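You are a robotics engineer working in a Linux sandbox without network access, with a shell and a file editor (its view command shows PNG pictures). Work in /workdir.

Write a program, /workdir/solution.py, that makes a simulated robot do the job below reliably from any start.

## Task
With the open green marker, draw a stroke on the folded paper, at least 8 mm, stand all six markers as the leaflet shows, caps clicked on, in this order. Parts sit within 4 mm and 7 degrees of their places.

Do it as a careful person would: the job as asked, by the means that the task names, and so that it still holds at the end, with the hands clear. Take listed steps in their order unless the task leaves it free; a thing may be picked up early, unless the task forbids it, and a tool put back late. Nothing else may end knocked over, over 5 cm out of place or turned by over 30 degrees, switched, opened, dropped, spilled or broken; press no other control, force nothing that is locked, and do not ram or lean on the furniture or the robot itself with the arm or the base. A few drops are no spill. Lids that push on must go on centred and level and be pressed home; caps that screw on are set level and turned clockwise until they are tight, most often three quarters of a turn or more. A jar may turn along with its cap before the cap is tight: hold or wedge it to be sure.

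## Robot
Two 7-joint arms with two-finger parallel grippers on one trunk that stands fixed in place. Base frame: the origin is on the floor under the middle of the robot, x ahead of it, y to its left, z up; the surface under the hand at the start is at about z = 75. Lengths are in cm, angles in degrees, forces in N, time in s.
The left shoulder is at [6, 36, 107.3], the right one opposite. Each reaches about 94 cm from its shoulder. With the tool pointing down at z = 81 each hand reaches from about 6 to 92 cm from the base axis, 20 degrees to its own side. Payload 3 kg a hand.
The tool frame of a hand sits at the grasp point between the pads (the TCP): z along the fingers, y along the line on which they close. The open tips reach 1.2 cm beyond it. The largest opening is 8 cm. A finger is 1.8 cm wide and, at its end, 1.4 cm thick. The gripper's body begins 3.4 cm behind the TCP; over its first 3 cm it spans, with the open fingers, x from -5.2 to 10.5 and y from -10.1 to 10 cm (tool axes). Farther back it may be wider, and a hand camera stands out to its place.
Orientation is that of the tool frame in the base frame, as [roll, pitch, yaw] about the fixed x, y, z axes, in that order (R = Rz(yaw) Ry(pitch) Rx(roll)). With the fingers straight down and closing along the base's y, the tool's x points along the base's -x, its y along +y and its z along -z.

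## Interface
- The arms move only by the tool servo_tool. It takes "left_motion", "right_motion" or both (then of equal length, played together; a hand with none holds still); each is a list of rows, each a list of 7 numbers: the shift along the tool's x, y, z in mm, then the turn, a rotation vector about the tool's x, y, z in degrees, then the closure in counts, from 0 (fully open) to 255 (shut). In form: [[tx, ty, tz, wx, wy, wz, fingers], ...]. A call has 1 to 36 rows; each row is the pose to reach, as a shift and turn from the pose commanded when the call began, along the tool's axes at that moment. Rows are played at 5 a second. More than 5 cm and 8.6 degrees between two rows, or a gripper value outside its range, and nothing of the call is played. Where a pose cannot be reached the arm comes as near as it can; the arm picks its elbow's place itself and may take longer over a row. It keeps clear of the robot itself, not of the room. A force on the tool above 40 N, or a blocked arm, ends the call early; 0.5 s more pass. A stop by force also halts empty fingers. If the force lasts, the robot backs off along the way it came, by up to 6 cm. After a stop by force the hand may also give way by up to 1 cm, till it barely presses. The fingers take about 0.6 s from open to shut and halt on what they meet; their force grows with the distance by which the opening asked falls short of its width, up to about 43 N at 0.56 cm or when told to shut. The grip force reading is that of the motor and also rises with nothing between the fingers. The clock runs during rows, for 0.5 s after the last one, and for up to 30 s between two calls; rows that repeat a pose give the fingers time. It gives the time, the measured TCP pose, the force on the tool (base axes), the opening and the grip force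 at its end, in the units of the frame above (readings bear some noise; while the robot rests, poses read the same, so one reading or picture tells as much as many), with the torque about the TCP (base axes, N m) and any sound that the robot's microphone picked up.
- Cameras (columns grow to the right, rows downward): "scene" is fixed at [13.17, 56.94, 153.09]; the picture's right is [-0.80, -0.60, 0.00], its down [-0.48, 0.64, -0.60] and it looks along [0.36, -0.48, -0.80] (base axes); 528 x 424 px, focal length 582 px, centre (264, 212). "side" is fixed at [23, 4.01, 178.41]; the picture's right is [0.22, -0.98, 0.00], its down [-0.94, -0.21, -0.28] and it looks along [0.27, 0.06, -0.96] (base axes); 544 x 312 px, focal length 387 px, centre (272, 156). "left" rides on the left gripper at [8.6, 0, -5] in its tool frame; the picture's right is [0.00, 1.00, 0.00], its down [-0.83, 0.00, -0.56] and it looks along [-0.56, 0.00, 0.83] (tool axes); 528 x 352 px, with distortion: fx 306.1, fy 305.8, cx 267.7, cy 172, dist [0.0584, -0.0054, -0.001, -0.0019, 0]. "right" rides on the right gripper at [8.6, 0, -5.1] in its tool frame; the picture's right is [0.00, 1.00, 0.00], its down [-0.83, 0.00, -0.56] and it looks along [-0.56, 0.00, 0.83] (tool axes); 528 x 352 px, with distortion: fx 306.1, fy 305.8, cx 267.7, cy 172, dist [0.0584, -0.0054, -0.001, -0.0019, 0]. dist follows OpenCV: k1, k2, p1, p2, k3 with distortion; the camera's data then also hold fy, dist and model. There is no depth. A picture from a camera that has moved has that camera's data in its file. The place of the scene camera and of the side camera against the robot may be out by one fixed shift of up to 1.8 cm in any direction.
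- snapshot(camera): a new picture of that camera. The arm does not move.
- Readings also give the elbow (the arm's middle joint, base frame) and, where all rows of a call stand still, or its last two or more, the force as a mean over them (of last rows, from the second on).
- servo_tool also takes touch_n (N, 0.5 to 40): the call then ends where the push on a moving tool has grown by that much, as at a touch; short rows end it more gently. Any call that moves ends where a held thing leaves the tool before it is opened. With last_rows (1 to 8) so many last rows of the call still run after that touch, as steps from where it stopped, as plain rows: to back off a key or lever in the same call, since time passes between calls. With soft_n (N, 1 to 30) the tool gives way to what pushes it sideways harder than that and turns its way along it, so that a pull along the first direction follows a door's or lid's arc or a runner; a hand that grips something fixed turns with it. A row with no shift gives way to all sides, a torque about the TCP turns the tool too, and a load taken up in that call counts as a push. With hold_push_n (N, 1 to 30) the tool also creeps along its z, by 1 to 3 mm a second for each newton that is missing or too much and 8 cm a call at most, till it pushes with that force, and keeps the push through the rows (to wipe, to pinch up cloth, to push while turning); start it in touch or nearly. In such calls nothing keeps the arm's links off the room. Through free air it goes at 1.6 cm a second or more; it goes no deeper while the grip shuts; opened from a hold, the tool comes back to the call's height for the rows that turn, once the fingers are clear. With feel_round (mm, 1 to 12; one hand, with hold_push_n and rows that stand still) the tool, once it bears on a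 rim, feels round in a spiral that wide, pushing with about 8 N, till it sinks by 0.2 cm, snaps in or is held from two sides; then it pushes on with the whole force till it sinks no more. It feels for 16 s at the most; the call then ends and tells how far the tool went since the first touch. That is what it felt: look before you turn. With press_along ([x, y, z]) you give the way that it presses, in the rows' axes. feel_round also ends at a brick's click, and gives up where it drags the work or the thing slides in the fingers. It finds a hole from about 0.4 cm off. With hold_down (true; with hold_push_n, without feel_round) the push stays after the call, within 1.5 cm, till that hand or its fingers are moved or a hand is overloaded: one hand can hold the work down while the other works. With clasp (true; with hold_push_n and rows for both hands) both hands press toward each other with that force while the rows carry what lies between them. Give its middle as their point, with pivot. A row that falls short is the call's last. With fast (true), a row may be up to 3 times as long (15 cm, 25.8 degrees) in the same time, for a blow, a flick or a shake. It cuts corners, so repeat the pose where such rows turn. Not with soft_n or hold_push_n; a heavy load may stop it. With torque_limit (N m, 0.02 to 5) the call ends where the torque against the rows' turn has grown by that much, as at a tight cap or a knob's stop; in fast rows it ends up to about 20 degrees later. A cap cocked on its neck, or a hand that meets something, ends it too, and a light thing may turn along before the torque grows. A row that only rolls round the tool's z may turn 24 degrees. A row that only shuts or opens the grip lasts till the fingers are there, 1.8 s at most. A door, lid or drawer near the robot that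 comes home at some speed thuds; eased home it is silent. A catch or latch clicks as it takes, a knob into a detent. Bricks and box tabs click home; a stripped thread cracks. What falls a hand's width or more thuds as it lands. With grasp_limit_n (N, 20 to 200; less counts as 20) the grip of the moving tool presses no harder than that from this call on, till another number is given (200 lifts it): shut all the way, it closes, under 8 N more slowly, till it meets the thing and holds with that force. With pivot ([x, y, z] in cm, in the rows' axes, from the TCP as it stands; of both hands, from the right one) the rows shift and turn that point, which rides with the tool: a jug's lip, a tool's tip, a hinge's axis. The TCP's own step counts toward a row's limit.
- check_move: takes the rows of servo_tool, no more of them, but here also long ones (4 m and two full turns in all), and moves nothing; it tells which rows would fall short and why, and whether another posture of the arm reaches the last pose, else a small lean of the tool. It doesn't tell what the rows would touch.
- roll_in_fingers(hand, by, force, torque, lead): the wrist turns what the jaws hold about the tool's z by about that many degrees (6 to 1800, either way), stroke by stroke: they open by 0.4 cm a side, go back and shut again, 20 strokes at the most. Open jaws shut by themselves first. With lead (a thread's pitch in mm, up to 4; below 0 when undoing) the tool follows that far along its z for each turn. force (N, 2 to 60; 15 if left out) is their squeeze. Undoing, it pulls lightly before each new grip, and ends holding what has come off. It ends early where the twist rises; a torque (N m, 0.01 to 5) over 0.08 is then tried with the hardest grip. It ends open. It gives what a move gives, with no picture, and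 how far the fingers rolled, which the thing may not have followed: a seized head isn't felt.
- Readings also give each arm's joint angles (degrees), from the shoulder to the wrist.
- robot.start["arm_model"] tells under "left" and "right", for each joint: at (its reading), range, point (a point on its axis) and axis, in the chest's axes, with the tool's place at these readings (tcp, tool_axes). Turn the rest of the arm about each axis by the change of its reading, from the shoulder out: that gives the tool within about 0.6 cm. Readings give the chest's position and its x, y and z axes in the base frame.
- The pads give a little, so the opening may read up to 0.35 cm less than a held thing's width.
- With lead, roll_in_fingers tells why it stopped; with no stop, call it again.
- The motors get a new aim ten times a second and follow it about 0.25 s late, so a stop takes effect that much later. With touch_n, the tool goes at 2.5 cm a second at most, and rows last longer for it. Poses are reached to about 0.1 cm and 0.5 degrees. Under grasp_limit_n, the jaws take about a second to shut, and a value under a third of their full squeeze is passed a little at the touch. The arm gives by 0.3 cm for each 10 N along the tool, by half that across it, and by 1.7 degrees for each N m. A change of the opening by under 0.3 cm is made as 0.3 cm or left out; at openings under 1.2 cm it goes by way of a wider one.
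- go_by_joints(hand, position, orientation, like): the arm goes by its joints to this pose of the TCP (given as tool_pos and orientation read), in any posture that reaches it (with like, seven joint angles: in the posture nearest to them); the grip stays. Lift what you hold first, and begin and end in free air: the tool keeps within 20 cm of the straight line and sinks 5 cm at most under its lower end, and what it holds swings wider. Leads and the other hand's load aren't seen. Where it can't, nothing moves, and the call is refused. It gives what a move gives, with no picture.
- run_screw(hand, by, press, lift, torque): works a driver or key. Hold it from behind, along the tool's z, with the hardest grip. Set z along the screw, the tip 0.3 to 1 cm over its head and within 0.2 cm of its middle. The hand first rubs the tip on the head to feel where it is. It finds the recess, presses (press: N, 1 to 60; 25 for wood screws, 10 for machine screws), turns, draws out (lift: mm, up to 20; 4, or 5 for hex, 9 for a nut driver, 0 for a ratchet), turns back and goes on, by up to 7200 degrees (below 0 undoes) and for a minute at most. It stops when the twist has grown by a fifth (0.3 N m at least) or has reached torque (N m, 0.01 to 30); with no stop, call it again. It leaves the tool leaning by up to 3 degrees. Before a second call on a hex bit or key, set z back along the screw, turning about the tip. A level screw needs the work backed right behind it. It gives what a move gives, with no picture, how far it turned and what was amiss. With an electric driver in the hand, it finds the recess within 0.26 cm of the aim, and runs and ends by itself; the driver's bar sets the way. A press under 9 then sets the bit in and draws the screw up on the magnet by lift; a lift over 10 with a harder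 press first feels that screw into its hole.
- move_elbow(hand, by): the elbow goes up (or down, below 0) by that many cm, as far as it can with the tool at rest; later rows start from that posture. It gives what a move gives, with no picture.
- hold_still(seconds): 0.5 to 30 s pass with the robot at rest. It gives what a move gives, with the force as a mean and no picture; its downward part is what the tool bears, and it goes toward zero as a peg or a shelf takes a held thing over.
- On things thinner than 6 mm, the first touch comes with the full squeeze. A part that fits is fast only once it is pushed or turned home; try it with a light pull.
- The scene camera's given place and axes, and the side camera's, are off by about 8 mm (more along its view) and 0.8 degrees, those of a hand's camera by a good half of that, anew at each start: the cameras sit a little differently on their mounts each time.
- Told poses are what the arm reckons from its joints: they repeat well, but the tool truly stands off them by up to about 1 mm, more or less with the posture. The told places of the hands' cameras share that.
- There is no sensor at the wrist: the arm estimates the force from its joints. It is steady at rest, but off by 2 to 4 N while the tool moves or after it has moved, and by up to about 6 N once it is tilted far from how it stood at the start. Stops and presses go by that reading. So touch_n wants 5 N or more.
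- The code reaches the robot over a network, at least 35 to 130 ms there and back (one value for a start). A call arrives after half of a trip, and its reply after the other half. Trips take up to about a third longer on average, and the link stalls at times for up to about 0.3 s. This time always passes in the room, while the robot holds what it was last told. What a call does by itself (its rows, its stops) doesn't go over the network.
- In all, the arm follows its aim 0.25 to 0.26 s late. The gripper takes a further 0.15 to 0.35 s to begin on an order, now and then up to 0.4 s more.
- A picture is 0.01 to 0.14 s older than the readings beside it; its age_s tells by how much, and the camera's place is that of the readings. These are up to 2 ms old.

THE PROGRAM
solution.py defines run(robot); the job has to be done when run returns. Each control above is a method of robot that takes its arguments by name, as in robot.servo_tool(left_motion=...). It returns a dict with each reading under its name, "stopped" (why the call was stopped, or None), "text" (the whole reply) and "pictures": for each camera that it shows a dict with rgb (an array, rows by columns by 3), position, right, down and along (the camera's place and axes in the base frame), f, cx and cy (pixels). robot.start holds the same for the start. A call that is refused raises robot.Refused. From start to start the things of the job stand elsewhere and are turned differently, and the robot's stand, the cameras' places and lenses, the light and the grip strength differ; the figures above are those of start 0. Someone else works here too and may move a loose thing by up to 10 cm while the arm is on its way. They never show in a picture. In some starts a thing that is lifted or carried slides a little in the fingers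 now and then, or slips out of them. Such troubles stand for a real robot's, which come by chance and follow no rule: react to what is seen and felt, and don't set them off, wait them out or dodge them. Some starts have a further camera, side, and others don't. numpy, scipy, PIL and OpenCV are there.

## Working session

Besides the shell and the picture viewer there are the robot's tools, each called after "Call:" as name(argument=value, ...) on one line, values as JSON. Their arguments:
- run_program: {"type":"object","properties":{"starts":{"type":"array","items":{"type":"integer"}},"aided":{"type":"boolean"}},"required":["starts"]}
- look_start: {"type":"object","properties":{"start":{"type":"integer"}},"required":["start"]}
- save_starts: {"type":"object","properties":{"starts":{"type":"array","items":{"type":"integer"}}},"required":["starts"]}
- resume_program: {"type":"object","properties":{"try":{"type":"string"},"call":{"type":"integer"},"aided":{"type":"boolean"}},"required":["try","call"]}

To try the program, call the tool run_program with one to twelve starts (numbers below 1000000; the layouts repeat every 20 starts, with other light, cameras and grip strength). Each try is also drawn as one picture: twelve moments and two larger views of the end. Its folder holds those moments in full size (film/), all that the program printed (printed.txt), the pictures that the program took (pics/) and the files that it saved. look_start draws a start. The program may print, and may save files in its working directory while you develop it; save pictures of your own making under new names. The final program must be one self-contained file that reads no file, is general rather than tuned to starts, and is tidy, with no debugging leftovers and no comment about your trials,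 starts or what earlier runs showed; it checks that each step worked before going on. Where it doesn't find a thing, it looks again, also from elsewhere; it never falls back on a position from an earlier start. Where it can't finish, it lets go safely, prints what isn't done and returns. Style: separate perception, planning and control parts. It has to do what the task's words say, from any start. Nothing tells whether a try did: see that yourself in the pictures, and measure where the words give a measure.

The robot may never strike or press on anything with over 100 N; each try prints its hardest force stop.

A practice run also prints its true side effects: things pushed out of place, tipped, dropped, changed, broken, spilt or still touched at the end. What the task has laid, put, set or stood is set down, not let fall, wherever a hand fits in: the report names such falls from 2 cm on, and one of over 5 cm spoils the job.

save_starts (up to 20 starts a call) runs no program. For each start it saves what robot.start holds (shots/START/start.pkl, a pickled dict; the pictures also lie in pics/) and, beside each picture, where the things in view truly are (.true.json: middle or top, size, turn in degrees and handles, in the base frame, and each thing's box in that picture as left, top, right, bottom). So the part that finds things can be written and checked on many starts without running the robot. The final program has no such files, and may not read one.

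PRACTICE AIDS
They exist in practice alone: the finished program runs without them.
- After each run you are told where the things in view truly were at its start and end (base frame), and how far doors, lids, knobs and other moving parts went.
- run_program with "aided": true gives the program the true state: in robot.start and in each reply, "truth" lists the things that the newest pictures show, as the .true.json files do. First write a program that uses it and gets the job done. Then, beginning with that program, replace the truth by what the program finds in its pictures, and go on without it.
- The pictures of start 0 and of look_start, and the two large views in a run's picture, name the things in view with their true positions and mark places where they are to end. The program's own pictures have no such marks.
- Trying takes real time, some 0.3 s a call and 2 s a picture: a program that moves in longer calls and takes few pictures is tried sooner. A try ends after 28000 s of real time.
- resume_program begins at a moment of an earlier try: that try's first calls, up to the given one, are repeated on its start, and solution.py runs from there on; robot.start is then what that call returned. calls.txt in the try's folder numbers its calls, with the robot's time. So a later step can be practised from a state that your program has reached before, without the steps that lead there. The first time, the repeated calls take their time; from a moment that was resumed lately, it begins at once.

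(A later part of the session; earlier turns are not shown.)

```bash
cd /workdir && cat src/50_job.py
```

```text
# ======================================================================================
# The job
# ======================================================================================

class Job:
    ORDER = ("green", "orange", "blue", "red", "black", "purple")
    TRIES = 4
    PEN_SLOPE = 32.0
    STROKE = 2.2
    SHORTEST_STROKE = 1.1

    def __init__(self, robot):
        self.troubles = (Setback, robot.Refused)
        self.world = World()
        self.arms = Arms(robot)
        self.planner = Planner(robot.start, self.world, self.arms)
        self.handling = Handling(self.planner)
        self.mover = Mover(self.arms, self.planner)
        self.observer = Observer(robot, self.mover, self.world)
        self.observer.loose = {c + " marker": ("capped" if c == "purple" else "open", c) for c in COLOURS}
        self.observer.loose.update({c + " cap": ("cap", c) for c in COLOURS if c != "purple"})
        self.clicked = {"purple"}

    # ---- Taking and laying down ----

    def holder(self):
        return next((hand for hand in HANDS if self.arms.held[hand] is not None), None)

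    def fetch(self, name):
        """Gets a part into a hand so that it can go to its place, and returns that hand."""
        for _ in range(5):
            hand = self.holder()
            if hand is None:
                part = self.observer.find(name)
                choice = self.handling.direct(part) or self.handling.indirect(part)
                if choice is None:
                    self.make_room(part)
                    continue
                hand = choice[0]
                self.take(part, *choice)
            held = self.arms.held[hand]
            if held.name == name and is_deliverable(held) and self.handling.delivery(hand, held):
                return hand
            self.lay_down(hand)
        raise Setback("the %s could not be gripped the right way round" % name)

    def make_room(self, part):
        """Pushes a part that cannot be gripped away from what is round it."""
        arms, shove = self.arms, self.handling.shove(part)
        if shove is None:
            raise Setback("there is no room to grip the %s" % part.name)
        hand, start, way, rest = shove
        self.mover.withdraw(hand)
        arms.set_opening(hand, 0)
        if not (self.mover.go(hand, shifted(start, 3 * UP), [start, shifted(start, way)])
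                and arms.move_exactly(hand, start, 1.5, touch_n=Mover.BUMP)):
            raise Setback("there is no way to the %s" % part.name)
        arms.feel(hand, unit(way), norm(way), 1.2)
        self.world.parts[part.name] = rest
        arms.shift(hand, -0.5 * unit(way), 2.0)
        arms.shift(hand, 3 * UP, 3.0)
        self.clear_out(hand)

    def take(self, part, hand, grasp):
        arms, world = self.arms, self.world
        self.mover.withdraw(hand)
        arms.set_opening(hand, grasp.opening)
        if not self.mover.go(hand, shifted(grasp.pose, 4.2 * UP), [grasp.pose]):
            raise Setback("there is no way to the %s" % part.name)
        seen, share = fit_part([self.observer.snap(hand)], part, near_to(part), world.solids([part.name]), 0.4)
        LOG("pre", part.name, seen.centre - part.centre, share)
        if share < 0.3 or norm(seen.centre - part.centre) > 0.4:
            raise Setback("the %s is no longer where it was" % part.name)
        self.handling.failed.append(grasp.pose)
        if not arms.move_exactly(hand, grasp.pose, 1.8, touch_n=Mover.BUMP):
            raise Setback("the fingers met something beside the %s" % part.name)
        arms.set_opening(hand, 0)
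        arms.settle()
        if abs(arms.opening(hand) + 0.15 - gripped_width(grasp.held)) > 0.45:
            arms.set_opening(hand, grasp.opening)
            raise Setback("the fingers missed the %s" % part.name)
        self.handling.failed.pop()
        arms.held[hand] = between_pads(part.moved(inverse(arms.pose(hand))))
        del world.parts[part.name]
        LOG("gripped", arms.held[hand], arms.opening(hand))
        arms.shift(hand, 2.5 * UP, 3.0)
        self.observer.check_hold(hand)

    def let_go(self, hand, opening):
        self.arms.set_opening(hand, opening)
        self.arms.settle()
        self.arms.held[hand] = None

    def clear_out(self, hand):
        self.mover.withdraw(hand)
        if self.arms.held[hand] is None and self.arms.closure[hand] > 0:
            rise = self.planner.headroom(self.arms.pose(hand), hand_balls(FULL_OPENING))
            if rise:
                self.arms.shift(hand, rise * UP)
            self.arms.set_opening(hand, FULL_OPENING)

    def lay_down(self, hand):
        held, near = self.arms.held[hand], self.arms.pose(hand)[:3, 3]
        place = self.handling.better_place(hand, held, near) or next(self.handling.lay_downs(hand, held, near), None)
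        if place is None or not self.mover.go(hand, shifted(place[0], 2.0 * UP), [place[0]]):
            raise Setback("there is no place to lay down the %s" % held.name)
        self.arms.feel(hand, -UP, self.arms.pose(hand)[2, 3] - place[0][2, 3], 1.0)
        self.let_go(hand, gripped_width(held) + 1.3)
        self.world.parts[held.name] = self.observer.laid[held.name] = place[1]
        self.arms.shift(hand, 4 * UP, 4.0)
        self.clear_out(hand)

    # ---- The stroke ----

    def draw(self):
        """Pulls the leaning marker over the paper, each time a little lower, until a stroke shows."""
        arms, observer = self.arms, self.observer
        hand = self.fetch("green marker")
        self.mover.step_aside(hand, self.world.board[:3, 3])
        observer.find_paper(OTHER[hand])
        paper = self.world.paper
        way = level(heading(paper.pose[:3, 0] * np.sign(paper.pose[0, 0])))
        middle = paper.pose[:3, 3]
        start = middle + way * self.STROKE / 2
        axis = turn(np.cross(UP, way), self.PEN_SLOPE) @ way

        def pen_at(point):
            held = arms.held[hand]
            goal = replace(held, centre=point - axis * held.length / 2, axis=axis)
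            return tool_placing(held, goal, tool_rotation(heading(way) + 180))
        if not self.mover.go(hand, pen_at(start + 3 * UP), [pen_at(start)]):
            raise Setback("there is no way to the paper")
        if not is_paper(observer.check_hold(hand)[0], paper, middle, observer.hiding()):
            raise Setback("the paper is no longer where it was")
        for depth in (0.08, 0.23, 0.38, 0.53):
            arms.move_exactly(hand, pen_at(start + UP), 3.0)
            arms.feel(hand, -UP, 1 + depth, 0.8)
            LOG("pen", arms.held[hand].moved(arms.pose(hand)).top, arms.force(hand))
            arms.shift(hand, -self.STROKE * way, 1.0)
            LOG("pen", arms.held[hand].moved(arms.pose(hand)).top, arms.force(hand))
            arms.shift(hand, 1.2 * UP, 2.0)
            arms.move(hand, pen_at(middle + 4 * UP + 6 * way + 5.5 * np.cross(UP, way)), 5.0)
            if stroke_length(observer.check_hold(hand)[0], middle, "green", observer.hiding()) > self.SHORTEST_STROKE:
                return
        raise Setback("the marker left no stroke")

    # ---- Bringing a part into its place ----

    def bring(self, hand):
        """Holds the part in front of its place and measures both; looks for the stand if it is not there."""
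        arms, observer = self.arms, self.observer
        pictures = self.present(hand)
        if not observer.see_place(arms.held[hand], pictures):
            self.mover.step_aside(hand, self.world.stand.pose[:3, 3])
            observer.measure_stand(OTHER[hand])
            pictures = self.present(hand)
            observer.see_place(arms.held[hand], pictures)
        held = arms.held[hand]
        if held.kind == "cap" and hollowness(pictures[0], held.moved(pictures[0].tool)) < -0.7:
            arms.held[hand] = replace(held, axis=-held.axis)
            raise Setback("the %s is upside down" % held.name)

    def present(self, hand):
        delivery = self.handling.delivery(hand, self.arms.held[hand])
        if delivery is None or not self.mover.go(hand, delivery.before, [delivery.over, delivery.seated]):
            raise Setback("there is no way to the stand")
        return self.observer.measure_hold(hand)

    def set_in(self, hand, spare):
        """Lowers the part until it is `spare` over its seat; where it is held up, tries a little aside."""
        arms = self.arms
        for _ in range(3):
            self.bring(hand)
            goal, depth = seat_of(arms.held[hand], self.world)
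            over = shifted(tool_placing(arms.held[hand], goal, arms.pose(hand)[:3, :3]), (depth + HOVER) * goal.axis)
            arms.shift(hand, max(0, over[2, 3] - arms.pose(hand)[2, 3]) * UP)
            arms.move_exactly(hand, over, 5.0)
            if not self.observer.check_hold(hand)[1]:
                break
        for aside in ((0, 0, 0), (-0.17, 0, 0), (0.17, 0, 0), (0, 0.17, 0), (0, -0.17, 0)):
            if any(aside):
                arms.move_exactly(hand, shifted(over, aside), 2.0)
            short = arms.feel(hand, -goal.axis, depth + HOVER - spare, 1.0)
            LOG("in", aside, short, arms.held[hand].moved(arms.pose(hand)).foot - goal.foot, arms.force(hand))
            if short < 0.5 and arms.opening(hand) > 1.0:
                return goal
            arms.move(hand, shifted(over, aside), 3.0)
            if self.observer.check_hold(hand)[1]:
                break
        raise Setback("the %s did not go into its place" % goal.name)

    def leave(self, hand, marker):
        """Lets go of a marker or of its cap, and sees whether it stands."""
        self.let_go(hand, RELEASE_OPENING)
        self.world.parts[marker.name] = marker
        self.arms.step(hand, pose_of([0, 0, -6]), 4.0)
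        self.clear_out(hand)
        return self.observer.see_standing(marker, [self.observer.snap(hand)]) or self.observer.confirm_standing(marker)

    def dropped_in(self, name, marker):
        """Whether a part that slipped from the fingers over its place has dropped into it."""
        spot, known = self.observer.lost.get(name), dict(self.world.parts)
        if spot is None or name in known or self.holder() or norm((spot - marker.centre)[:2]) > 4:
            return False
        self.world.parts[marker.name] = marker
        seen = self.observer.confirm_standing(marker)
        if not seen:
            self.world.parts = known
        return seen

    def stand_marker(self, colour):
        name, observer = colour + " marker", self.observer
        if not self.dropped_in(name, seat_of(Part(*observer.loose[name], np.zeros(3), UP), self.world)[0]):
            hand = self.fetch(name)
            if not self.leave(hand, self.set_in(hand, 0.0)):
                observer.lost[name] = self.world.parts.pop(name).foot
                raise Setback("the %s does not stand" % name)
        del observer.loose[name]

    def put_cap(self, colour):
        name, world = colour + " cap", self.world
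        if name in self.observer.loose and not self.dropped_in(name, with_cap(world.parts[colour + " marker"])):
            hand = self.fetch(name)
            clicks = self.arms.clicks
            goal = self.set_in(hand, 0.2)
            clicked = self.arms.clicks > clicks or self.arms.press(hand, -goal.axis)
            LOG("pressed", clicked, self.arms.held[hand].moved(self.arms.pose(hand)).foot - goal.foot, self.arms.force(hand))
            bare = world.parts[colour + " marker"]
            if not self.leave(hand, with_cap(bare)):
                world.parts[bare.name], self.observer.lost[name] = bare, bare.foot
                raise Setback("the %s is not on its marker" % name)
            if clicked:
                self.clicked.add(colour)
        self.observer.loose.pop(name, None)
        if colour not in self.clicked:
            self.press_home(world.parts[colour + " marker"])

    def press_home(self, marker):
        """Presses on a cap that has not clicked yet, from above with shut fingers."""
        arms, hand = self.arms, nearer_hand(marker.centre)
        arms.set_opening(hand, 0)
        poses = [pose_of(marker.top + (FINGER_REACH + 1.5) * UP, tool_rotation(self.world.stand.yaw + yaw)) for yaw in (0, 90, -90)]
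        if not any(self.mover.go(hand, pose) and arms.move_exactly(hand, pose) for pose in poses):
            raise Setback("there is no way to the %s" % marker.name)
        clicks = arms.clicks
        arms.feel(hand, -UP, 1.4, 1.0)
        if arms.clicks == clicks and not arms.press(hand, -UP):
            raise Setback("the cap of the %s did not click" % marker.name)
        self.clicked.add(marker.colour)
        self.clear_out(hand)

    # ---- The whole ----

    def attempt(self, step, *what):
        for _ in range(self.TRIES):
            try:
                self.recover()
                step(*what)
                return True
            except self.troubles as trouble:
                print("Setback:", trouble)
        return False

    def recover(self):
        """Notes what has slipped out of the fingers, and brings the hands into free air."""
        arms = self.arms
        if self.holder():
            arms.settle(1.0)
        for hand in HANDS:
            if arms.held[hand] is not None and arms.opening(hand) < 1.0:
                self.observer.lost[arms.held[hand].name] = np.array([*arms.pose(hand)[:2, 3], self.world.floor + RADIUS])
                arms.held[hand] = None
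            self.clear_out(hand)

    def each(self, step, colours):
        """Takes a step for each colour, those that fail once more at the end. Returns those left."""
        for _ in range(2):
            colours = [colour for colour in colours if not self.attempt(step, colour)]
        return colours

    def verify(self, colour):
        if not self.observer.confirm_standing(self.world.parts[colour + " marker"]):
            raise Setback("the %s marker is not seen standing capped" % colour)

    def work(self):
        """Does the job in its order and returns what is not done."""
        if not (self.attempt(self.observer.survey) and self.attempt(self.draw)):
            return ["the stroke", "the markers", "the caps"]
        lying = self.each(self.stand_marker, self.ORDER)
        bare = lying + self.each(self.put_cap, [colour for colour in self.ORDER if colour not in lying])
        lying += [colour for colour in COLOURS if colour not in bare and not self.attempt(self.verify, colour)]
        return ["the %s marker" % colour for colour in lying] + ["the %s cap" % colour for colour in bare]

    def rest(self):
        if self.holder():
            self.lay_down(self.holder())
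        for hand in HANDS:
            self.mover.park(hand)


def run(robot):
    job = Job(robot)
    undone = job.work()
    job.attempt(job.rest)
    print("Not done: " + ", ".join(undone) if undone else "The stroke is drawn and all six markers stand capped.")
```

```bash
cd /workdir && cat src/45_observe.py src/40_control.py
```

```text
# ======================================================================================
# Looking round: brings the cameras to their views and keeps the world up to date
# ======================================================================================

class Observer:
    """A part is worth a closer look, or counts as found, where LIKELY or FOUND of its outline shows.

    Caps are looked at from the RANGES in turn, as the hand's shadow falls elsewhere from each.
    """
    LIKELY = 0.38
    FOUND = 0.5
    RANGES = (17, 24, 30)

    def __init__(self, robot, mover, world):
        self.robot = robot
        self.mover = mover
        self.arms = mover.arms
        self.world = world
        self.mounts = {hand: [inverse(self.arms.pose(hand)) @ told_pose(robot.start["pictures"][hand])] for hand in HANDS}
        self.cameras = {hand: Camera(self.mounts[hand][0]) for hand in HANDS}
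        self.loose = {}
        self.sureness = {}
        self.lost = {}
        self.laid = {}
        self.ranges = self.RANGES

    def snap(self, hand):
        self.arms.settle()
        data = self.robot.snapshot(camera=hand)["pictures"][hand]
        self.mounts[hand].append(inverse(self.arms.pose(hand)) @ told_pose(data))
        mean = np.mean(self.mounts[hand], axis=0)
        self.cameras[hand].mount = pose_of(mean[:3, 3], Rotation.from_matrix(mean[:3, :3]).as_matrix())
        return Picture(data, self.cameras[hand], self.arms.opening(hand))

    def view(self, hand, target, options, solids=()):
        """A picture of the target from the first (distance, yaw, slant) that is free, or None."""
        camera, planner = self.cameras[hand], self.mover.planner
        for option in options:
            pose = camera.tool_for_view(target, *option)
            if (planner.hand_gap(pose, planner.shape(hand))[0] > 0.7
                    and in_sight((pose @ camera.mount)[:3, 3], target - 0.7 * UP, solids) and self.mover.go(hand, pose)):
                return self.snap(hand)
        return None

    def overview(self, hand, target, distance=36):
        return self.view(hand, target, [(distance, 0, 5), (distance + 5, 0, 18), (distance, 0, -15), (distance, 180, 10)])

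    # ---- The stand ----

    def survey(self):
        """Finds the stand and the leaflet, and the true places of both hand cameras."""
        world = self.world
        self.find_stand("left")
        behind = apply(world.stand.pose, [10, 6, -5])
        picture = self.view("left", behind, [(d, world.stand.yaw, slant) for d in (44, 50) for slant in (30, 15)])
        series = {}
        for hand in ("right", "left"):
            world.leaflet = (picture and spot_leaflet(picture, world.stand)
                             or leaflet_room(world.stand.pose @ pose_of([8, 0, -5]), 90))
            series[hand] = self.calibrate(hand) or self.calibrate(hand)
            if not series[hand]:
                raise Setback("the %s camera could not be calibrated" % hand)
        fixes, stand, error = calibrate(world.stand, *series.values())
        if error < 0.1:
            self.move_stand(stand)
            for hand, fix in zip(series, fixes):
                self.cameras[hand].fix = fix
        world.floor = world.stand.floor
        world.board = world.stand.pose @ pose_of([BOARD_OFFSET, 0, -2 * STAND_HALF[2]])

    def find_stand(self, hand):
        world = self.world
        height = world.floor + 2 * STAND_HALF[2]
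        places = [(60, 0), (70, 0), (48, 0), (62, -20), (62, 20)]
        for x, y in ([world.stand.pose[:2, 3]] if world.stand else []) + places:
            picture = self.view(hand, np.array([x, y, height]), [(42, 0, 20), (42, 0, 35)])
            stand = picture and spot_stand(picture, height)
            if stand:
                self.move_stand(stand)
                return picture
        raise Setback("the stand was not found")

    def move_stand(self, stand):
        """Takes a new place of the stand, and with it of all that stands in it."""
        for name, part in self.world.parts.items():
            if name not in self.loose:
                self.world.parts[name] = part.moved(stand.pose @ inverse(self.world.stand.pose))
        self.world.stand = stand

    def calibrate(self, hand):
        """Fits a camera and the stand to views from all round. Returns the sightings, or None."""
        camera, pictures = self.cameras[hand], [self.find_stand(hand)]
        stand = self.world.stand
        for distance, yaw, slant in ((26, -110, 20), (25, -60, 35), (24, 0, 45), (22, 0, 10), (25, 50, 25),
                                     (26, 100, 5), (26, 170, -20), (28, 180, -50)):
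            options = [(distance + more, stand.yaw + yaw * SIDE[hand], slant) for more in (0, 6)]
            pictures.append(self.view(hand, apply(stand.pose, [-1, 0, 0]), options))
        pictures = [picture for picture in pictures if picture]
        for slack in (1.8, 0.5):
            sightings = [(picture, sight_dots(picture, stand, slack=slack)) for picture in pictures]
            sightings = [sighting for sighting in sightings if len(sighting[1]) >= 3]
            if len(sightings) < max(4, len(pictures) - 4 * slack):
                return None
            (fix,), stand, error = calibrate(stand, sightings)
            if error > 0.15 * slack:
                return None
            camera.fix = fix
            camera.cast = colour_cast([picture for picture, _ in sightings], stand)
        self.move_stand(stand)
        return sightings

    def see_stand(self, pictures):
        """Whether the pictures show the stand where it was."""
        change = stand_change(pictures, self.world.stand, self.hiding())
        if change is None or norm(change * [1, 1, 1, 0.15]) > 0.4:
            return False
        self.move_stand(nudged(self.world.stand, change * [0.25, 0.25, 0, 0.15]))
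        return True

    def measure_stand(self, hand):
        """Finds the stand anew and measures it from three sides."""
        world, pictures = self.world, [self.find_stand(hand)]
        for yaw in (-40, 40):
            options = [(distance, world.stand.yaw + yaw, slant) for distance in (28, 35, 42) for slant in (20, 5)]
            pictures += filter(None, [self.view(hand, world.stand.pose[:3, 3], options)])
        change = stand_change(pictures, world.stand, self.hiding())
        if change is None:
            raise Setback("the stand could not be measured")
        self.move_stand(nudged(world.stand, change))

    def hiding(self, without=()):
        """The parts, loose or held, as things that may be in a camera's way."""
        parts = [part for name, part in self.world.parts.items() if name not in without]
        parts += [held.moved(self.arms.pose(hand)) for hand, held in self.arms.held.items() if held]
        return [part.solid for part in parts]

    def see_standing(self, marker, pictures):
        """Whether the pictures show a marker standing in its hole; notes how it leans."""
        marker, share = fit_standing(pictures, marker, self.world.stand, self.world.solids([marker.name]) + self.hiding([marker.name]))
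        if share > self.FOUND:
            self.world.parts[marker.name] = marker
        return share > self.FOUND

    def see_place(self, part, pictures):
        """Whether the pictures show the place of a part where it was: the stand, or for a cap its marker."""
        there = self.see_stand(pictures)
        return (part.kind == "cap" and self.see_standing(self.world.parts[part.colour + " marker"], pictures)) or there

    def confirm_standing(self, marker):
        """Looks from the front, and if need be from both sides, whether a marker stands in its hole."""
        for yaw in (0, -35, 35):
            options = [(distance, self.world.stand.yaw + yaw, slant) for distance in (22, 28) for slant in (50, 35)]
            picture = self.view(nearer_hand(marker.centre), marker.at(CAP_SEAT), options)
            if picture and self.see_standing(marker, [picture]):
                return True
        return False

    # ---- The paper ----

    def find_paper(self, hand):
        world = self.world
        for x, y in ((-7, 0), (-5, 10), (-5, -10), (-14, 0)):
            picture = self.overview(hand, apply(world.board, [x, y * SIDE[hand], 0]))
            world.paper = picture and spot_paper(picture, world.floor, world.solids())
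            if world.paper:
                return
        raise Setback("the paper was not found")

    # ---- Markers and caps ----

    def around(self, name):
        """The solids round a part. A cap of its colour does not count, as it may be a marker's own end."""
        return self.world.solids([name, self.loose[name][1] + " cap"])

    def spot(self, picture, name):
        return spot_parts(picture, *self.loose[name], self.world.floor, self.around(name), name in self.lost)

    def update_loose(self, picture):
        """Notes where the loose parts in a picture lie now, unless they were seen better elsewhere."""
        for name in self.loose:
            known, solids = self.world.parts.get(name), self.around(name)
            if known is None:
                self.sureness[name] = 0.0
            elif picture.shows(known.spine, solids).mean() > 0.8:
                self.sureness[name] = fit_resting([picture], [known], self.world.floor, solids, reach=0.2)[1]
            found = self.spot(picture, name)
            if found and found[0][1] > max(0.62, self.sureness[name] + 0.05):
                self.note(found[0][0])
                self.sureness[name] = found[0][1]

    def note(self, part):
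        world = self.world
        if part.kind != "cap":
            raised = part.lowest > world.floor + 0.25
            world.cradles.setdefault(part.name, cradle_under(part, world.floor) if raised else [])
            cap = world.parts.get(part.colour + " cap")
            if cap and part.solid.distance(cap.centre) < 0.2:
                del world.parts[cap.name]
        world.parts[part.name] = part

    def find(self, name):
        """Finds a loose part and measures it from close by."""
        world = self.world
        places = [apply(world.board, [x, y, 1]) for x, y in
                  ((2, 26), (2, -26), (-2, 0), (14, 0), (-9, 20), (-9, -20), (12, 24), (12, -24), (2, 45), (2, -45))]
        hint = world.parts[name].centre if name in world.parts else self.lost.get(name)
        if hint is not None:
            places = [hint] + sorted(places, key=lambda place: norm(place - hint))
        for place in places:
            picture = self.overview(nearer_hand(place), place)
            if picture is None:
                continue
            self.update_loose(picture)
            found, refuted = self.spot(picture, name), []
            for guess, share in sorted(found, key=lambda f: hint is not None and norm(f[0].centre - hint) > 2):
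                if share > self.LIKELY and all(norm(guess.centre - spot) > 2 for spot in refuted):
                    part = self.inspect(guess, picture)
                    if part:
                        return part
                    refuted.append(guess.centre)
        raise Setback("the %s was not found" % name)

    def inspect(self, guess, overview):
        """Measures a supposed part from several sides. None if it is no such part."""
        world, hand = self.world, nearer_hand(guess.centre)
        solids, yaw = self.around(guess.name), heading(guess.axis)
        self.note(guess)
        pictures = []
        for side in (-1, 1):
            if guess.kind == "cap":
                across = (yaw + 180) % 180 - 90
                options = [(distance, across + about, side * sense * slant) for distance in self.ranges
                           for slant in (20, 8) for about, sense in ((0, 1), (40, 1), (-40, 1), (180, -1))]
                pictures.append(self.view(hand, guess.centre, options, solids))
            else:
                options = [(distance, about, 8) for distance in (20, 28) for about in (0, 90, 180)]
                pictures.append(self.view(hand, guess.centre + 7 * side * level(yaw + 90), options))
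        pictures = [picture for picture in pictures if picture] + [overview] * (guess.kind == "cap")
        part, share = fit_loose(pictures, guess, world.floor, solids) if pictures else (guess, 0)
        if part.kind == "cap" and share > self.LIKELY:
            part, share = self.orient_cap(hand, part, pictures, solids)
        if share < self.FOUND:
            del world.parts[guess.name]
            self.ranges = self.ranges[1:] + self.ranges[:1]
            return None
        world.parts[part.name], self.ranges = part, self.RANGES
        return part

    def orient_cap(self, hand, cap, pictures, solids):
        """Looks at a cap from both ends to tell which is open. Returns it and the share of its outline found."""
        self.world.parts[cap.name] = cap
        lying = not cap.upright
        for end, about in ((cap.foot, 0), (cap.top, 180)) if lying else ((cap.centre + UP, 0),):
            options = [(distance, heading(cap.axis) * lying + about + aside, slant)
                       for distance, slant in ((12, 56), (12, 47), (14, 40), (20, 38), (24, 22))[2 * (not lying):]
                       for aside in ((0, 20, -20) if lying else (0, 60, -60, 120, -120, 180))]
            pictures += filter(None, [self.view(hand, end, options, solids)])
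        if len(pictures) < 3:
            return cap, 0.0
        cap, _ = fit_resting(pictures, scattered(cap), self.world.floor, solids, 0.5, 0.3)
        votes = sum(hollowness(picture, cap, solids) for picture in pictures)
        laid = self.laid.get(cap.name)
        if laid and norm(laid.centre - cap.centre) < 1.5:
            votes += 1.5 * laid.axis @ cap.axis
        cap = replace(cap, axis=cap.axis if votes >= 0 else -cap.axis)
        return fit_resting(pictures, [cap], self.world.floor, solids, 0.5, 0.2)

    # ---- Parts in the fingers ----

    def check_hold(self, hand):
        """Looks at a held part with the hand's own camera. Returns the picture and whether the part has slid."""
        picture = self.snap(hand)
        held = self.arms.held[hand]
        if self.arms.opening(hand) < 1.0:
            raise Setback("the %s slipped out of the fingers" % held.name)
        if abs(held.axis[1]) > 0.7:
            return picture, False
        seen, share = fit_held(picture, picture.tool, held, (1.0, 0.02, 0.3 if held.kind == "cap" else 15.0))
        ray = unit(held.top - picture.camera.mount[:3, 3])
        slid = share > self.LIKELY and norm(np.cross(seen.top - held.top, ray)) > 0.13
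        LOG("  own", seen, norm(np.cross(seen.top - held.top, ray)), slid)
        if slid:
            self.arms.held[hand] = seen
        return picture, slid

    def measure_hold(self, hand):
        """Sees from the side, with the other hand, how a held part leans, and then where it is.

        Returns the pictures, that of the hand's own camera first.
        """
        arms, world = self.arms, self.world
        own, _ = self.check_hold(hand)
        tool, held = arms.pose(hand), arms.held[hand]
        yaw = heading(tool[:3, 1] * tool[1, 1] * SIDE[hand])
        options = [(distance, yaw + aside, slant) for distance in (29, 36) for slant in (72, 60) for aside in (0, -20, 20)]
        side = self.view(OTHER[hand], apply(tool, held.centre), options, world.solids())
        if side is None:
            return [own]
        held, share = fit_held(side, tool, held, (1.0, 0.5, 15.0), world.solids() + hand_outline(tool, arms.opening(hand)))
        LOG("  side", held)
        if share > self.FOUND:
            seen, share = fit_held(own, own.tool, held, (0.1, 0.1, 0.05))
            arms.held[hand] = seen if share > self.LIKELY and norm(seen.centre - held.centre) < 0.4 else held
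        return [own, side]
# ======================================================================================
# Control
# ======================================================================================

class Arms:
    """Moves the arms and keeps their latest readings."""
    ROW_TIME = 0.2
    MOST_ROWS = 36
    TOUCH = 9.0
    FIRM_PUSH = 33.0

    def __init__(self, robot):
        self.robot = robot
        self.reading = robot.start
        self.closure = {hand: 0.0 for hand in HANDS}
        self.held = {hand: None for hand in HANDS}
        self.clicks = 0

    def pose(self, hand):
        rotation = Rotation.from_euler("xyz", self.reading[hand + "_orientation"], degrees=True)
        return pose_of(self.reading[hand + "_tool_pos"], rotation.as_matrix())

    def joints(self, hand):
        return np.array(self.reading[hand + "_joint angles"], float)

    def opening(self, hand):
        return self.reading[hand + "_gripper_width"]

    def force(self, hand):
        return np.array(self.reading[hand + "_wrist_force"], float)

    def note(self, reply):
        """Takes in a reply and tells whether the call ran to its end."""
        self.reading = {**self.reading, **reply}
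        self.clicks += bool(re.search("heard.*(snap|click)", reply["text"]))
        return reply["stopped"] is None

    def settle(self, seconds=0.5):
        self.note(self.robot.hold_still(seconds=seconds))

    def play(self, hand, steps, **limits):
        rows = [[float(v) for v in step] + [self.closure[hand]] for step in steps]
        return self.note(self.robot.servo_tool(**{hand + "_motion": rows}, **limits))

    def step(self, hand, change, speed, **limits):
        """Moves straight by a change of pose given in the tool frame, at a speed in cm/s."""
        twist = Rotation.from_matrix(change[:3, :3]).as_rotvec(degrees=True)
        count = max(1, norm(change[:3, 3]) / (speed * self.ROW_TIME), norm(twist) / 6)
        calls = int(np.ceil(count / (self.MOST_ROWS - 2)))
        rows = int(np.ceil(count / calls))
        shift = change[:3, 3] / calls
        for _ in range(calls):
            whole = np.concatenate([10 * shift, twist / calls])
            if not self.play(hand, [whole * min(k, rows) / rows for k in range(1, rows + 3)], **limits):
                return False
            shift = turn(twist, norm(twist) / calls).T @ shift
        return True

    def move(self, hand, pose, speed=10.0, **limits):
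        return self.step(hand, inverse(self.pose(hand)) @ pose, speed, **limits)

    def shift(self, hand, by, speed=10.0, **limits):
        return self.step(hand, pose_of(self.pose(hand)[:3, :3].T @ by), speed, **limits)

    def move_exactly(self, hand, pose, speed=6.0, **limits):
        for _ in range(4):
            if not self.move(hand, pose, speed, **limits):
                return False
            rest = inverse(self.pose(hand)) @ pose
            if norm(rest[:3, 3]) < 0.06 and np.degrees(Rotation.from_matrix(rest[:3, :3]).magnitude()) < 0.3:
                break
        return True

    def feel(self, hand, way, distance, speed):
        """Goes along a direction until something is in the way, and returns how far short it stayed.

        The force is only an estimate, so a touch counts when it is felt twice at the same place.
        """
        goal, rest = self.pose(hand)[:3, 3] @ way + distance, distance
        for _ in range(6):
            free = self.shift(hand, rest * way, speed, touch_n=self.TOUCH)
            before, rest = rest, goal - self.pose(hand)[:3, 3] @ way
            if free or rest < 0.15 or before - rest < 0.15:
                break
        return rest

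    def press(self, hand, way):
        """Pushes ever harder until there is a click, and eases off. True if it clicked."""
        clicks, start, asked = self.clicks, self.pose(hand)[:3, 3] @ way, 0.0
        while self.clicks == clicks and -self.force(hand) @ way < self.FIRM_PUSH and asked < 3.2:
            if not self.shift(hand, 0.22 * way, 0.6):
                return self.clicks > clicks
            asked += 0.22
        self.shift(hand, (self.pose(hand)[:3, 3] @ way - start - asked) * way, 2.0)
        return self.clicks > clicks

    def swing_to(self, hand, pose, joints):
        """Goes by the joints. False if the robot finds no way."""
        with warnings.catch_warnings():
            warnings.simplefilter("ignore")
            angles = Rotation.from_matrix(pose[:3, :3]).as_euler("xyz", degrees=True)
        try:
            reply = self.robot.go_by_joints(hand=hand, position=pose[:3, 3].tolist(),
                                            orientation=angles.tolist(), like=joints.tolist())
        except self.robot.Refused:
            return False
        if not self.note(reply):
            raise Setback("the arm was stopped on its way")
        return True

    def set_opening(self, hand, opening):
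        self.closure[hand] = float(np.clip(255 * (1 - opening / FULL_OPENING), 0, 255))
        self.play(hand, np.zeros((2, 6)))


class Mover:
    """Takes one hand at a time to a pose by a clear way, while the other waits aside."""
    BUMP = 10.0

    def __init__(self, arms, planner):
        self.arms = arms
        self.planner = planner
        self.parked = set()

    def go(self, hand, pose, then=()):
        """Goes to a pose in a posture that also suits the following ones. False if there is no way."""
        if self.arms.held[OTHER[hand]] is None:
            self.park(OTHER[hand])
        return self.travel(hand, [pose, *then])

    def park(self, hand):
        if hand not in self.parked and self.travel(hand, [pose_of([38, 44 * SIDE[hand], 108], tool_rotation(0))]):
            self.parked.add(hand)

    def step_aside(self, hand, spot):
        """Takes a hand to its own side of a spot, where it does not hide it, and keeps its load low."""
        pose = self.arms.pose(hand)
        if not self.go(hand, shifted(pose, [0, spot[1] + 27 * SIDE[hand] - pose[1, 3], 0])):
            self.park(hand)

    def travel(self, hand, poses):
        arms, planner = self.arms, self.planner
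        way = planner.approach(hand, poses, planner.shape(hand), planner.arm_solids(OTHER[hand]))
        if way is None or planner.room(hand, way[1], planner.shape(hand))[0] < 0.4:
            return False
        _, goal, rise = way
        self.parked.discard(hand)
        self.withdraw(hand)
        stops = planner.route(hand, goal)
        if stops is None:
            arms.shift(hand, 10 * UP)
            stops = planner.route(hand, goal)
        if stops is None or not all(self.swing(hand, stop) for stop in stops):
            return False
        if rise and not arms.move(hand, poses[0], 6.0):
            raise Setback("the arm was stopped on its way down")
        return True

    def swing(self, hand, posture, splits=3):
        """Goes to a posture by the joints; where the robot finds no way, in two halves."""
        if self.arms.swing_to(hand, self.planner.arms[hand].forward(posture)[0][0], posture):
            return True
        halfway = (self.arms.joints(hand) + posture) / 2
        return splits > 0 and self.swing(hand, halfway, splits - 1) and self.swing(hand, posture, splits - 1)

    def withdraw(self, hand):
        """Brings the hand into free air: straight up, if need be after drawing it back."""
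        pose, shape = self.arms.pose(hand), self.planner.shape(hand)
        for back in (0, 3, 6, 10):
            clear = pose @ pose_of([0, 0, -back])
            rise = self.planner.headroom(clear, shape)
            if rise is not None:
                if back:
                    self.arms.move(hand, clear, 5.0)
                if rise:
                    self.arms.shift(hand, rise * UP, 6.0)
                return
```

```bash
cd /workdir && cat src/10_common.py src/32_grasp.py
```

```text
"""Draws a stroke with the green marker, stands the six markers behind their dots and caps them.

Lengths are in cm, angles in degrees, forces in N. A pose is a 4 x 4 matrix in the base frame.
The parts are: geometry and sizes, perception, planning, control, and the job itself.
"""
import itertools
import re
import warnings
from dataclasses import dataclass, field, replace

import cv2
import numpy as np
from scipy.ndimage import gaussian_filter1d, grey_opening, uniform_filter1d
from scipy.optimize import least_squares
from scipy.spatial.transform import Rotation

# ======================================================================================
# Geometry and sizes
# ======================================================================================

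HANDS = ("left", "right")
SIDE = {"left": 1.0, "right": -1.0}
OTHER = {"left": "right", "right": "left"}
COLOURS = ("black", "blue", "red", "green", "orange", "purple")
UP = np.array([0.0, 0.0, 1.0])

STAND_HALF = np.array([3.5, 14.0, 2.1])
HOLE_PITCH = 4.5
HOLE_OFFSET = 0.6
HOLE_DEPTH = 3.0
DOT_OFFSET = -2.0
DOT_RADIUS = 0.7
CAP_SEAT = 11.1
BOARD_THICKNESS = 0.9
BOARD_OFFSET = -9.0
PAPER_SIZE = (12.4, 7.4)
LEAFLET_WIDTH = 42.0
LEAFLET_LEAN = 19.0
LENGTH = {"open": 13.8, "capped": 14.5, "cap": 3.4}
RADIUS = 0.8
FINGER_REACH = 1.1
FINGER_WIDTH = 1.8
FULL_OPENING = 8.0


def unit(v):
    v = np.asarray(v, float)
    return v / np.maximum(np.linalg.norm(v, axis=-1, keepdims=True), 1e-9)


def norm(v):
    return float(np.linalg.norm(v))


def angle_between(a, b):
    return float(np.degrees(np.arccos(np.clip(unit(a) @ unit(b), -1, 1))))


def heading(v):
    return float(np.degrees(np.arctan2(v[1], v[0])))


def turn(axis, degrees):
    return Rotation.from_rotvec(unit(axis) * degrees, degrees=True).as_matrix()


def level(yaw):
    """The level unit vector with that heading."""
    return np.array([np.cos(np.radians(yaw)), np.sin(np.radians(yaw)), 0.0])


def swing(a, b):
    """The smallest rotation that takes direction a to direction b."""
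    return turn(np.cross(a, b), angle_between(a, b))


def axes_along(axis):
    """A rotation whose third column is the given direction."""
    side = unit(np.cross(axis, np.eye(3)[np.argmin(np.abs(axis))]))
    return np.column_stack([side, np.cross(axis, side), axis])


def pose_of(position, rotation=None):
    pose = np.eye(4)
    pose[:3, 3] = position
    if rotation is not None:
        pose[:3, :3] = rotation
    return pose


def inverse(pose):
    return pose_of(-pose[:3, :3].T @ pose[:3, 3], pose[:3, :3].T)


def apply(pose, points):
    return np.asarray(points, float) @ pose[:3, :3].T + pose[:3, 3]


def shifted(pose, by):
    return pose_of(pose[:3, 3] + by, pose[:3, :3])


def nearer_hand(point):
    return "left" if point[1] >= 0 else "right"


def tool_rotation(yaw, tilt=0.0):
    """Fingers down with the camera looking toward yaw; tilt swings the fingers that way too."""
    return turn(UP, yaw) @ turn([0, 1, 0], -tilt) @ np.diag([-1.0, 1.0, -1.0])


@dataclass(frozen=True, eq=False)
class Part:
    """A marker or a cap. Its axis runs from the end that goes down to the end that stays up."""
    kind: str
    colour: str
    centre: np.ndarray
    axis: np.ndarray

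    @property
    def name(self):
        return self.colour + (" cap" if self.kind == "cap" else " marker")

    @property
    def length(self):
        return LENGTH[self.kind]

    @property
    def upright(self):
        return abs(self.axis[2]) > 0.7

    @property
    def foot(self):
        return self.at(0.0)

    @property
    def top(self):
        return self.at(self.length)

    @property
    def spine(self):
        return self.at(np.linspace(0.5, self.length - 0.5, 3 + int(self.length)))

    @property
    def solid(self):
        return rod(self.at(0.5), self.at(self.length - 0.5), RADIUS)

    @property
    def lowest(self):
        rise = abs(self.axis[2])
        return self.centre[2] - rise * self.length / 2 - RADIUS * np.sqrt(max(0, 1 - rise ** 2))

    def at(self, distance):
        """The point on the axis at that distance from the foot."""
        return self.centre + np.multiply.outer(distance - self.length / 2, self.axis)

    def moved(self, pose):
        return replace(self, centre=apply(pose, self.centre), axis=pose[:3, :3] @ self.axis)


def with_cap(marker):
    return replace(marker, kind="capped", centre=marker.at(LENGTH["capped"] / 2))


@dataclass(frozen=True, eq=False)
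class Stand:
    """The pose lies in the middle of the top face; its x points from the dots to the holes."""
    pose: np.ndarray
    order: tuple

    def spot(self, colour, offset):
        return apply(self.pose, [offset, (2.5 - self.order.index(colour)) * HOLE_PITCH, 0.0])

    def dot(self, colour):
        return self.spot(colour, DOT_OFFSET)

    def hole(self, colour):
        return self.spot(colour, HOLE_OFFSET)

    @property
    def yaw(self):
        return heading(self.pose[:3, 0])

    @property
    def floor(self):
        return self.pose[2, 3] - 2 * STAND_HALF[2]


@dataclass(frozen=True, eq=False)
class Paper:
    """The pose's x runs along the long side. `paleness` lies between that of the paper and the board."""
    pose: np.ndarray
    paleness: float


@dataclass(frozen=True, eq=False)
class Solid:
    """A box with rounded edges."""
    pose: np.ndarray
    half: np.ndarray
    radius: float = 0.0

    def distance(self, points):
        out = np.abs((points - self.pose[:3, 3]) @ self.pose[:3, :3]) - self.half
        inside = np.minimum(np.maximum(np.maximum(out[..., 0], out[..., 1]), out[..., 2]), 0)
        out = np.maximum(out, 0)
        return np.sqrt(np.einsum("...i,...i", out, out)) + inside - self.radius


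def rod(a, b, radius):
    return Solid(pose_of((a + b) / 2, axes_along(unit(b - a))), np.array([0, 0, norm(b - a) / 2]), radius)


def cradle_under(marker, floor):
    """The two saddles on which a marker lies, each a base between two cheeks."""
    frame = pose_of([*marker.foot[:2], floor], turn(UP, heading(marker.axis)))
    return [Solid(frame @ pose_of([x, y, height]), np.array([0.45, width, height])) for x in (2.5, 9.5)
            for y, width, height in ((-1.1, 0.15, 0.85), (0, 1.1, 0.35), (1.1, 0.15, 0.85))]


@dataclass
class World:
    """What is known of the work place."""
    floor: float = 76.0
    board: np.ndarray = None
    stand: Stand = None
    leaflet: Solid = None
    paper: Paper = None
    cradles: dict = field(default_factory=dict)
    parts: dict = field(default_factory=dict)

    def solids(self, without=()):
        found = [part.solid for name, part in self.parts.items() if name not in without]
        if self.stand is not None:
            found.append(Solid(shifted(self.stand.pose, -UP * STAND_HALF[2]), STAND_HALF))
        if self.leaflet is not None:
            found.append(self.leaflet)
        return sum(self.cradles.values(), found)


class Setback(Exception):
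    """A step did not work and has to be begun again."""


# ---- Grasps, and the ways to put a part where it belongs ----

RELEASE_OPENING = 2.9
HOVER = 0.9


@dataclass(frozen=True, eq=False)
class Grasp:
    """The tool's pose, the part in the tool frame, and the opening with which the fingers come."""
    pose: np.ndarray
    held: Part
    opening: float
    cost: float


@dataclass(frozen=True, eq=False)
class Delivery:
    """Tool poses from which a part's place is looked at, over it, and with the part in it."""
    before: np.ndarray
    over: np.ndarray
    seated: np.ndarray
    cost: float


def gripped_width(held):
    skew = abs(held.axis[1])
    across = np.sqrt(max(0, 1 - skew ** 2))
    return held.length * skew + 2 * RADIUS * across if skew > 0.7 else (2 * RADIUS + FINGER_WIDTH * skew) / across


def between_pads(held):
    """Shutting the fingers brings a part to their middle and squares it to the pads."""
    keep = [0, 1, 0] if abs(held.axis[1]) > 0.7 else [1, 0, 1]
    return replace(held, centre=held.centre * [1, 0, 1], axis=unit(held.axis * keep))


def is_deliverable(held):
    """A part can be put in place if its top points to the camera's side or to the palm."""
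    return held.axis @ unit([1, 0, -1]) > 0.4


def tool_placing(held, goal, rotation):
    """The tool pose, turned as little as can be from a rotation, that puts a held part at a goal."""
    rotation = swing(rotation @ held.axis, goal.axis) @ rotation
    return pose_of(goal.centre - rotation @ held.centre, rotation)


def grips(part):
    """Points to grip and tool rotations, each with a cost. A cap gripped askew turns square to the pads."""
    if part.upright and part.kind == "cap":
        return [(part.centre + UP * (part.length / 2 - 1.1), tool_rotation(yaw, tilt), abs(tilt) / 30)
                for tilt in (0, 40, -40) for yaw in range(0, 360, 30)]
    if part.upright:
        return [(part.at(8.7), tool_rotation(180 + yaw, tilt), abs(yaw) / 60 + abs(tilt + 80) / 20)
                for tilt in (-80, -65, -50) for yaw in range(-120, 121, 30)]
    yaw = heading(part.axis)
    slope = swing(level(yaw), part.axis)
    places = (1.8, 2.5, 1.1) if part.kind == "cap" else (7.5, 6.6, 8.4, 10.0, 5.0, 3.0)
    found = [(part.at(place), slope @ tool_rotation(yaw + about, tilt), 0.7 * rank + abs(tilt - 5) / 15)
             for rank, place in enumerate(places) for about in (180, 0) for tilt in (5, 0, 13, 22, -12, 35, -25)]
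    if part.kind == "cap":
        found += [(part.centre, tool_rotation(yaw + about + skew, tilt), 1 + abs(skew) / 10 + abs(tilt) / 20)
                  for about in (90, -90) for skew in (0, 12, -12) for tilt in (0, 15, -15, 30, -30)]
        found += [(part.centre, tool_rotation(yaw + about + skew, tilt), abs(skew) / 14 + abs(tilt - 5) / 15)
                  for about in (180, 0) for skew in (15, -15, 32, -32) for tilt in (5, 22, -12, 35, -25)]
    return found


def over_floor(point, rotation, floor):
    """The tool pose at a point, or so much higher that the finger tips just clear the floor."""
    tips = FINGER_REACH * abs(rotation[2, 2]) + FINGER_WIDTH / 2 * abs(rotation[2, 0])
    return pose_of(point + UP * max(0, floor + 0.25 + tips - point[2]), rotation)


def pushes(part):
    """Points of a part and level pushes on them, each with the part as it then comes to rest."""
    along = level(heading(part.axis))
    across, half = np.cross(UP, along), 0 if part.upright else part.length / 2 - RADIUS
    for sense, length in itertools.product((-1, 1), (3, 6)):
        for aside in (0, -0.6, 0.6):
            by = sense * length * along
            yield part.centre - sense * half * along + aside * across, by, part.moved(pose_of(by))
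        by = sense * length * across
        yield part.centre, by, part.moved(pose_of(by))
        for end in (-along, along) if half > 4 else ():
            pivot = part.centre - 3 * end
            yield part.centre + 4 * end, by, part.moved(pose_of(pivot, swing(end, 7 * end + by)) @ pose_of(-pivot))


def seat_of(part, world):
    """The part where it belongs, and how deep it goes in there."""
    if part.kind != "cap":
        foot = world.stand.hole(part.colour) - HOLE_DEPTH * UP
        return replace(part, centre=foot + UP * part.length / 2, axis=UP), HOLE_DEPTH
    marker = world.parts[part.colour + " marker"]
    return replace(part, centre=marker.at(CAP_SEAT + part.length / 2), axis=marker.axis), marker.length - CAP_SEAT


class Handling:
    """Chooses how parts are gripped, brought to their places and laid down."""

    def __init__(self, planner):
        self.planner = planner
        self.world = planner.world
        self.failed = []

    def floor_under(self, part):
        """The height of the board, or of the table if the part rests on that."""
        return self.world.floor - BOARD_THICKNESS * (part.lowest < self.world.floor - BOARD_THICKNESS / 2)

    def grasps(self, part):
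        """The grasps that touch nothing else, the cheapest first. Those like a failed one cost more."""
        floor, found = self.floor_under(part), []
        for point, rotation, cost in grips(part):
            pose = over_floor(point, rotation, floor)
            held = part.moved(inverse(pose))
            if self.planner.hand_gap(pose, hand_balls(gripped_width(held)), [part.name], floor - 0.3)[0] < 0.1:
                continue
            cost += 4 * sum(norm((pose - other)[:3, 3]) < 1.3 and abs(pose[:3, 1] @ other[:3, 1]) > 0.98
                            for other in self.failed)
            for play in (1.7, 1.1, 0.7):
                opening = gripped_width(held) + play
                gap = self.planner.hand_gap(pose, hand_balls(opening), [part.name], floor - 0.3)[0]
                if gap > 0.15:
                    found.append(Grasp(pose, between_pads(held), opening, cost + (1.7 - play) + max(0, 0.5 - gap)))
                    break
        return sorted(found, key=lambda grasp: grasp.cost)

    def reachable(self, hand, grasps):
        """Those of the grasps that an arm can come down to, the cheapest first."""
        found = []
        for grasp in grasps:
            way = self.planner.approach(hand, [grasp.pose], hand_balls(grasp.opening))
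            if way:
                found.append(replace(grasp, cost=grasp.cost + 0.3 * way[0]))
                if len(found) >= 8:
                    break
        return sorted(found, key=lambda grasp: grasp.cost)

    def delivery(self, hand, held):
        goal, depth = seat_of(held, self.world)
        empty, loaded = hand_balls(RELEASE_OPENING), hand_balls(2 * RADIUS, held)
        best = None
        for back in (9, 5) if held.kind == "cap" else (14, 10, 6):
            for yaw in range(0, 360, 30) if held.axis[2] < -0.8 else (0, 6, -6, 12, -12, 20, -20, 30, -30, 42, -42):
                seated = tool_placing(held, goal, tool_rotation(self.world.stand.yaw + 180 + yaw))
                over = shifted(seated, (depth + HOVER) * goal.axis)
                before, away = over @ pose_of([0, 0, -back]), seated @ pose_of([0, 0, -5])
                gap = self.planner.hand_gap([over, seated, away], empty, [held.colour + " marker"]).min()
                way = gap > 0.25 and self.planner.approach(hand, [before, over, seated, away], loaded)
                if way:
                    cost = way[0] + abs(yaw) / 40 * (held.axis[2] >= -0.8) + 3 * max(0, 0.8 - gap)
                    if best is None or cost < best.cost:
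                        best = Delivery(before, over, seated, cost)
            if best and best.cost < 5:
                break
        return best

    def direct(self, part):
        """A hand and a grasp with which a part can go straight to its place, or None."""
        grasps = [grasp for grasp in self.grasps(part) if is_deliverable(grasp.held)]
        for hand in (nearer_hand(part.centre), nearer_hand(-part.centre)):
            options = []
            for grasp in self.reachable(hand, grasps)[:5]:
                delivery = self.delivery(hand, grasp.held)
                if delivery:
                    options.append((grasp.cost + 0.4 * delivery.cost, grasp))
                    if delivery.cost < 4:
                        break
            if options:
                return hand, min(options, key=lambda option: option[0])[1]
        return None

    def free_spots(self, near, without=()):
        """Places on the board with room round them, the nearest first."""
        world = self.world
        spots = apply(world.board, [[x, y, 0] for x in np.arange(-11, 11.1, 2) for y in np.arange(-32, 32.1, 2)])
        room = np.min([solid.distance(spots + UP) for solid in world.solids(without)], axis=0)
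        if world.paper is not None:
            room = np.minimum(room, Solid(world.paper.pose, np.array([*PAPER_SIZE, 0]) / 2).distance(spots) + 2)
        cost = np.linalg.norm(spots - near, axis=1) + 5 * np.maximum(0, 6.5 - room)
        chosen = []
        for spot in spots[np.argsort(cost)][room[np.argsort(cost)] > 3]:
            if all(norm(spot - other) > 3.5 for other in chosen):
                chosen.append(spot)
        return chosen

    def lay_downs(self, hand, held, near):
        """Tool poses that set a held part on the board, each with the part as it then rests."""
        shape = hand_balls(gripped_width(held) + 1.3)
        for spot in self.free_spots(near, [held.name])[:12]:
            for yaw in (0, 45, -45, 90, -90, 135, -135, 180):
                if abs(held.axis[2]) > 0.9:
                    rest = replace(held, centre=spot + UP * held.length / 2, axis=-np.sign(held.axis[2]) * UP)
                else:
                    rest = replace(held, centre=spot + UP * RADIUS, axis=level(yaw))
                pose = tool_placing(held, rest, tool_rotation(yaw - heading(tool_rotation(0) @ held.axis)))
                drop = max(0.1, self.world.floor + 0.25 - (apply(pose, shape[:, :3])[:, 2] - shape[:, 3]).min())
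                pose = shifted(pose, drop * UP)
                clear = min(solid.distance(rest.spine).min() for solid in self.world.solids([held.name])) > 2.5
                if (drop < 1.3 and clear and self.planner.hand_gap(pose, shape, [held.name], 0)[0] > 0.6
                        and self.planner.approach(hand, [pose], shape)):
                    yield pose, rest

    def better_place(self, hand, held, near):
        """Where to set a held part down so that it can then go straight to its place, or None."""
        tries = itertools.islice(self.lay_downs(hand, held, near), 12)
        return next(((pose, rest) for pose, rest in tries if self.direct(rest)), None)

    def indirect(self, part):
        """A hand and a grasp with which a part can be moved to a better place, or None."""
        grasps = [grasp for grasp in self.grasps(part) if grasp.held.axis[2] < 0.9]
        for hand in (nearer_hand(part.centre), nearer_hand(-part.centre)):
            for grasp in self.reachable(hand, grasps)[:4]:
                if self.better_place(hand, grasp.held, part.centre):
                    return hand, grasp
        return None

    def shove(self, part):
        """A hand, a pose for its shut fingers, a push from there that gives a part more room, and its new place."""
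        floor, shape, solids = self.floor_under(part), hand_balls(0), self.world.solids([part.name])

        def room(rest):
            gaps = np.min([solid.distance(rest.spine) for solid in solids], axis=0)
            return np.minimum(gaps, 8).mean() + min(gaps.min(), 2)
        for point, by, rest in sorted(pushes(part), key=lambda push: -room(push[2])):
            if room(rest) < room(part) - 0.3:
                break
            for tilt, yaw, back in itertools.product((0, 22, -22), (0, 180, 90, -90, 40, -40), (2.1, 2.7, 3.4)):
                start = over_floor(np.array([*point[:2], floor]) - back * unit(by),
                                   tool_rotation(self.world.stand.yaw + yaw, tilt), floor)
                way = by + (back - 1.9) * unit(by)
                path = [shifted(start, share * way) for share in np.linspace(0, 1, 8)]
                if (self.planner.hand_gap(start, shape, floor=floor - 0.3)[0] > 0.2
                        and self.planner.hand_gap(path, shape, [part.name], floor - 0.3).min() > 0.2):
                    for hand in (nearer_hand(point), nearer_hand(-point)):
                        if self.planner.approach(hand, [start, path[-1]], shape):
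                            return hand, start, way, rest
        return None
```

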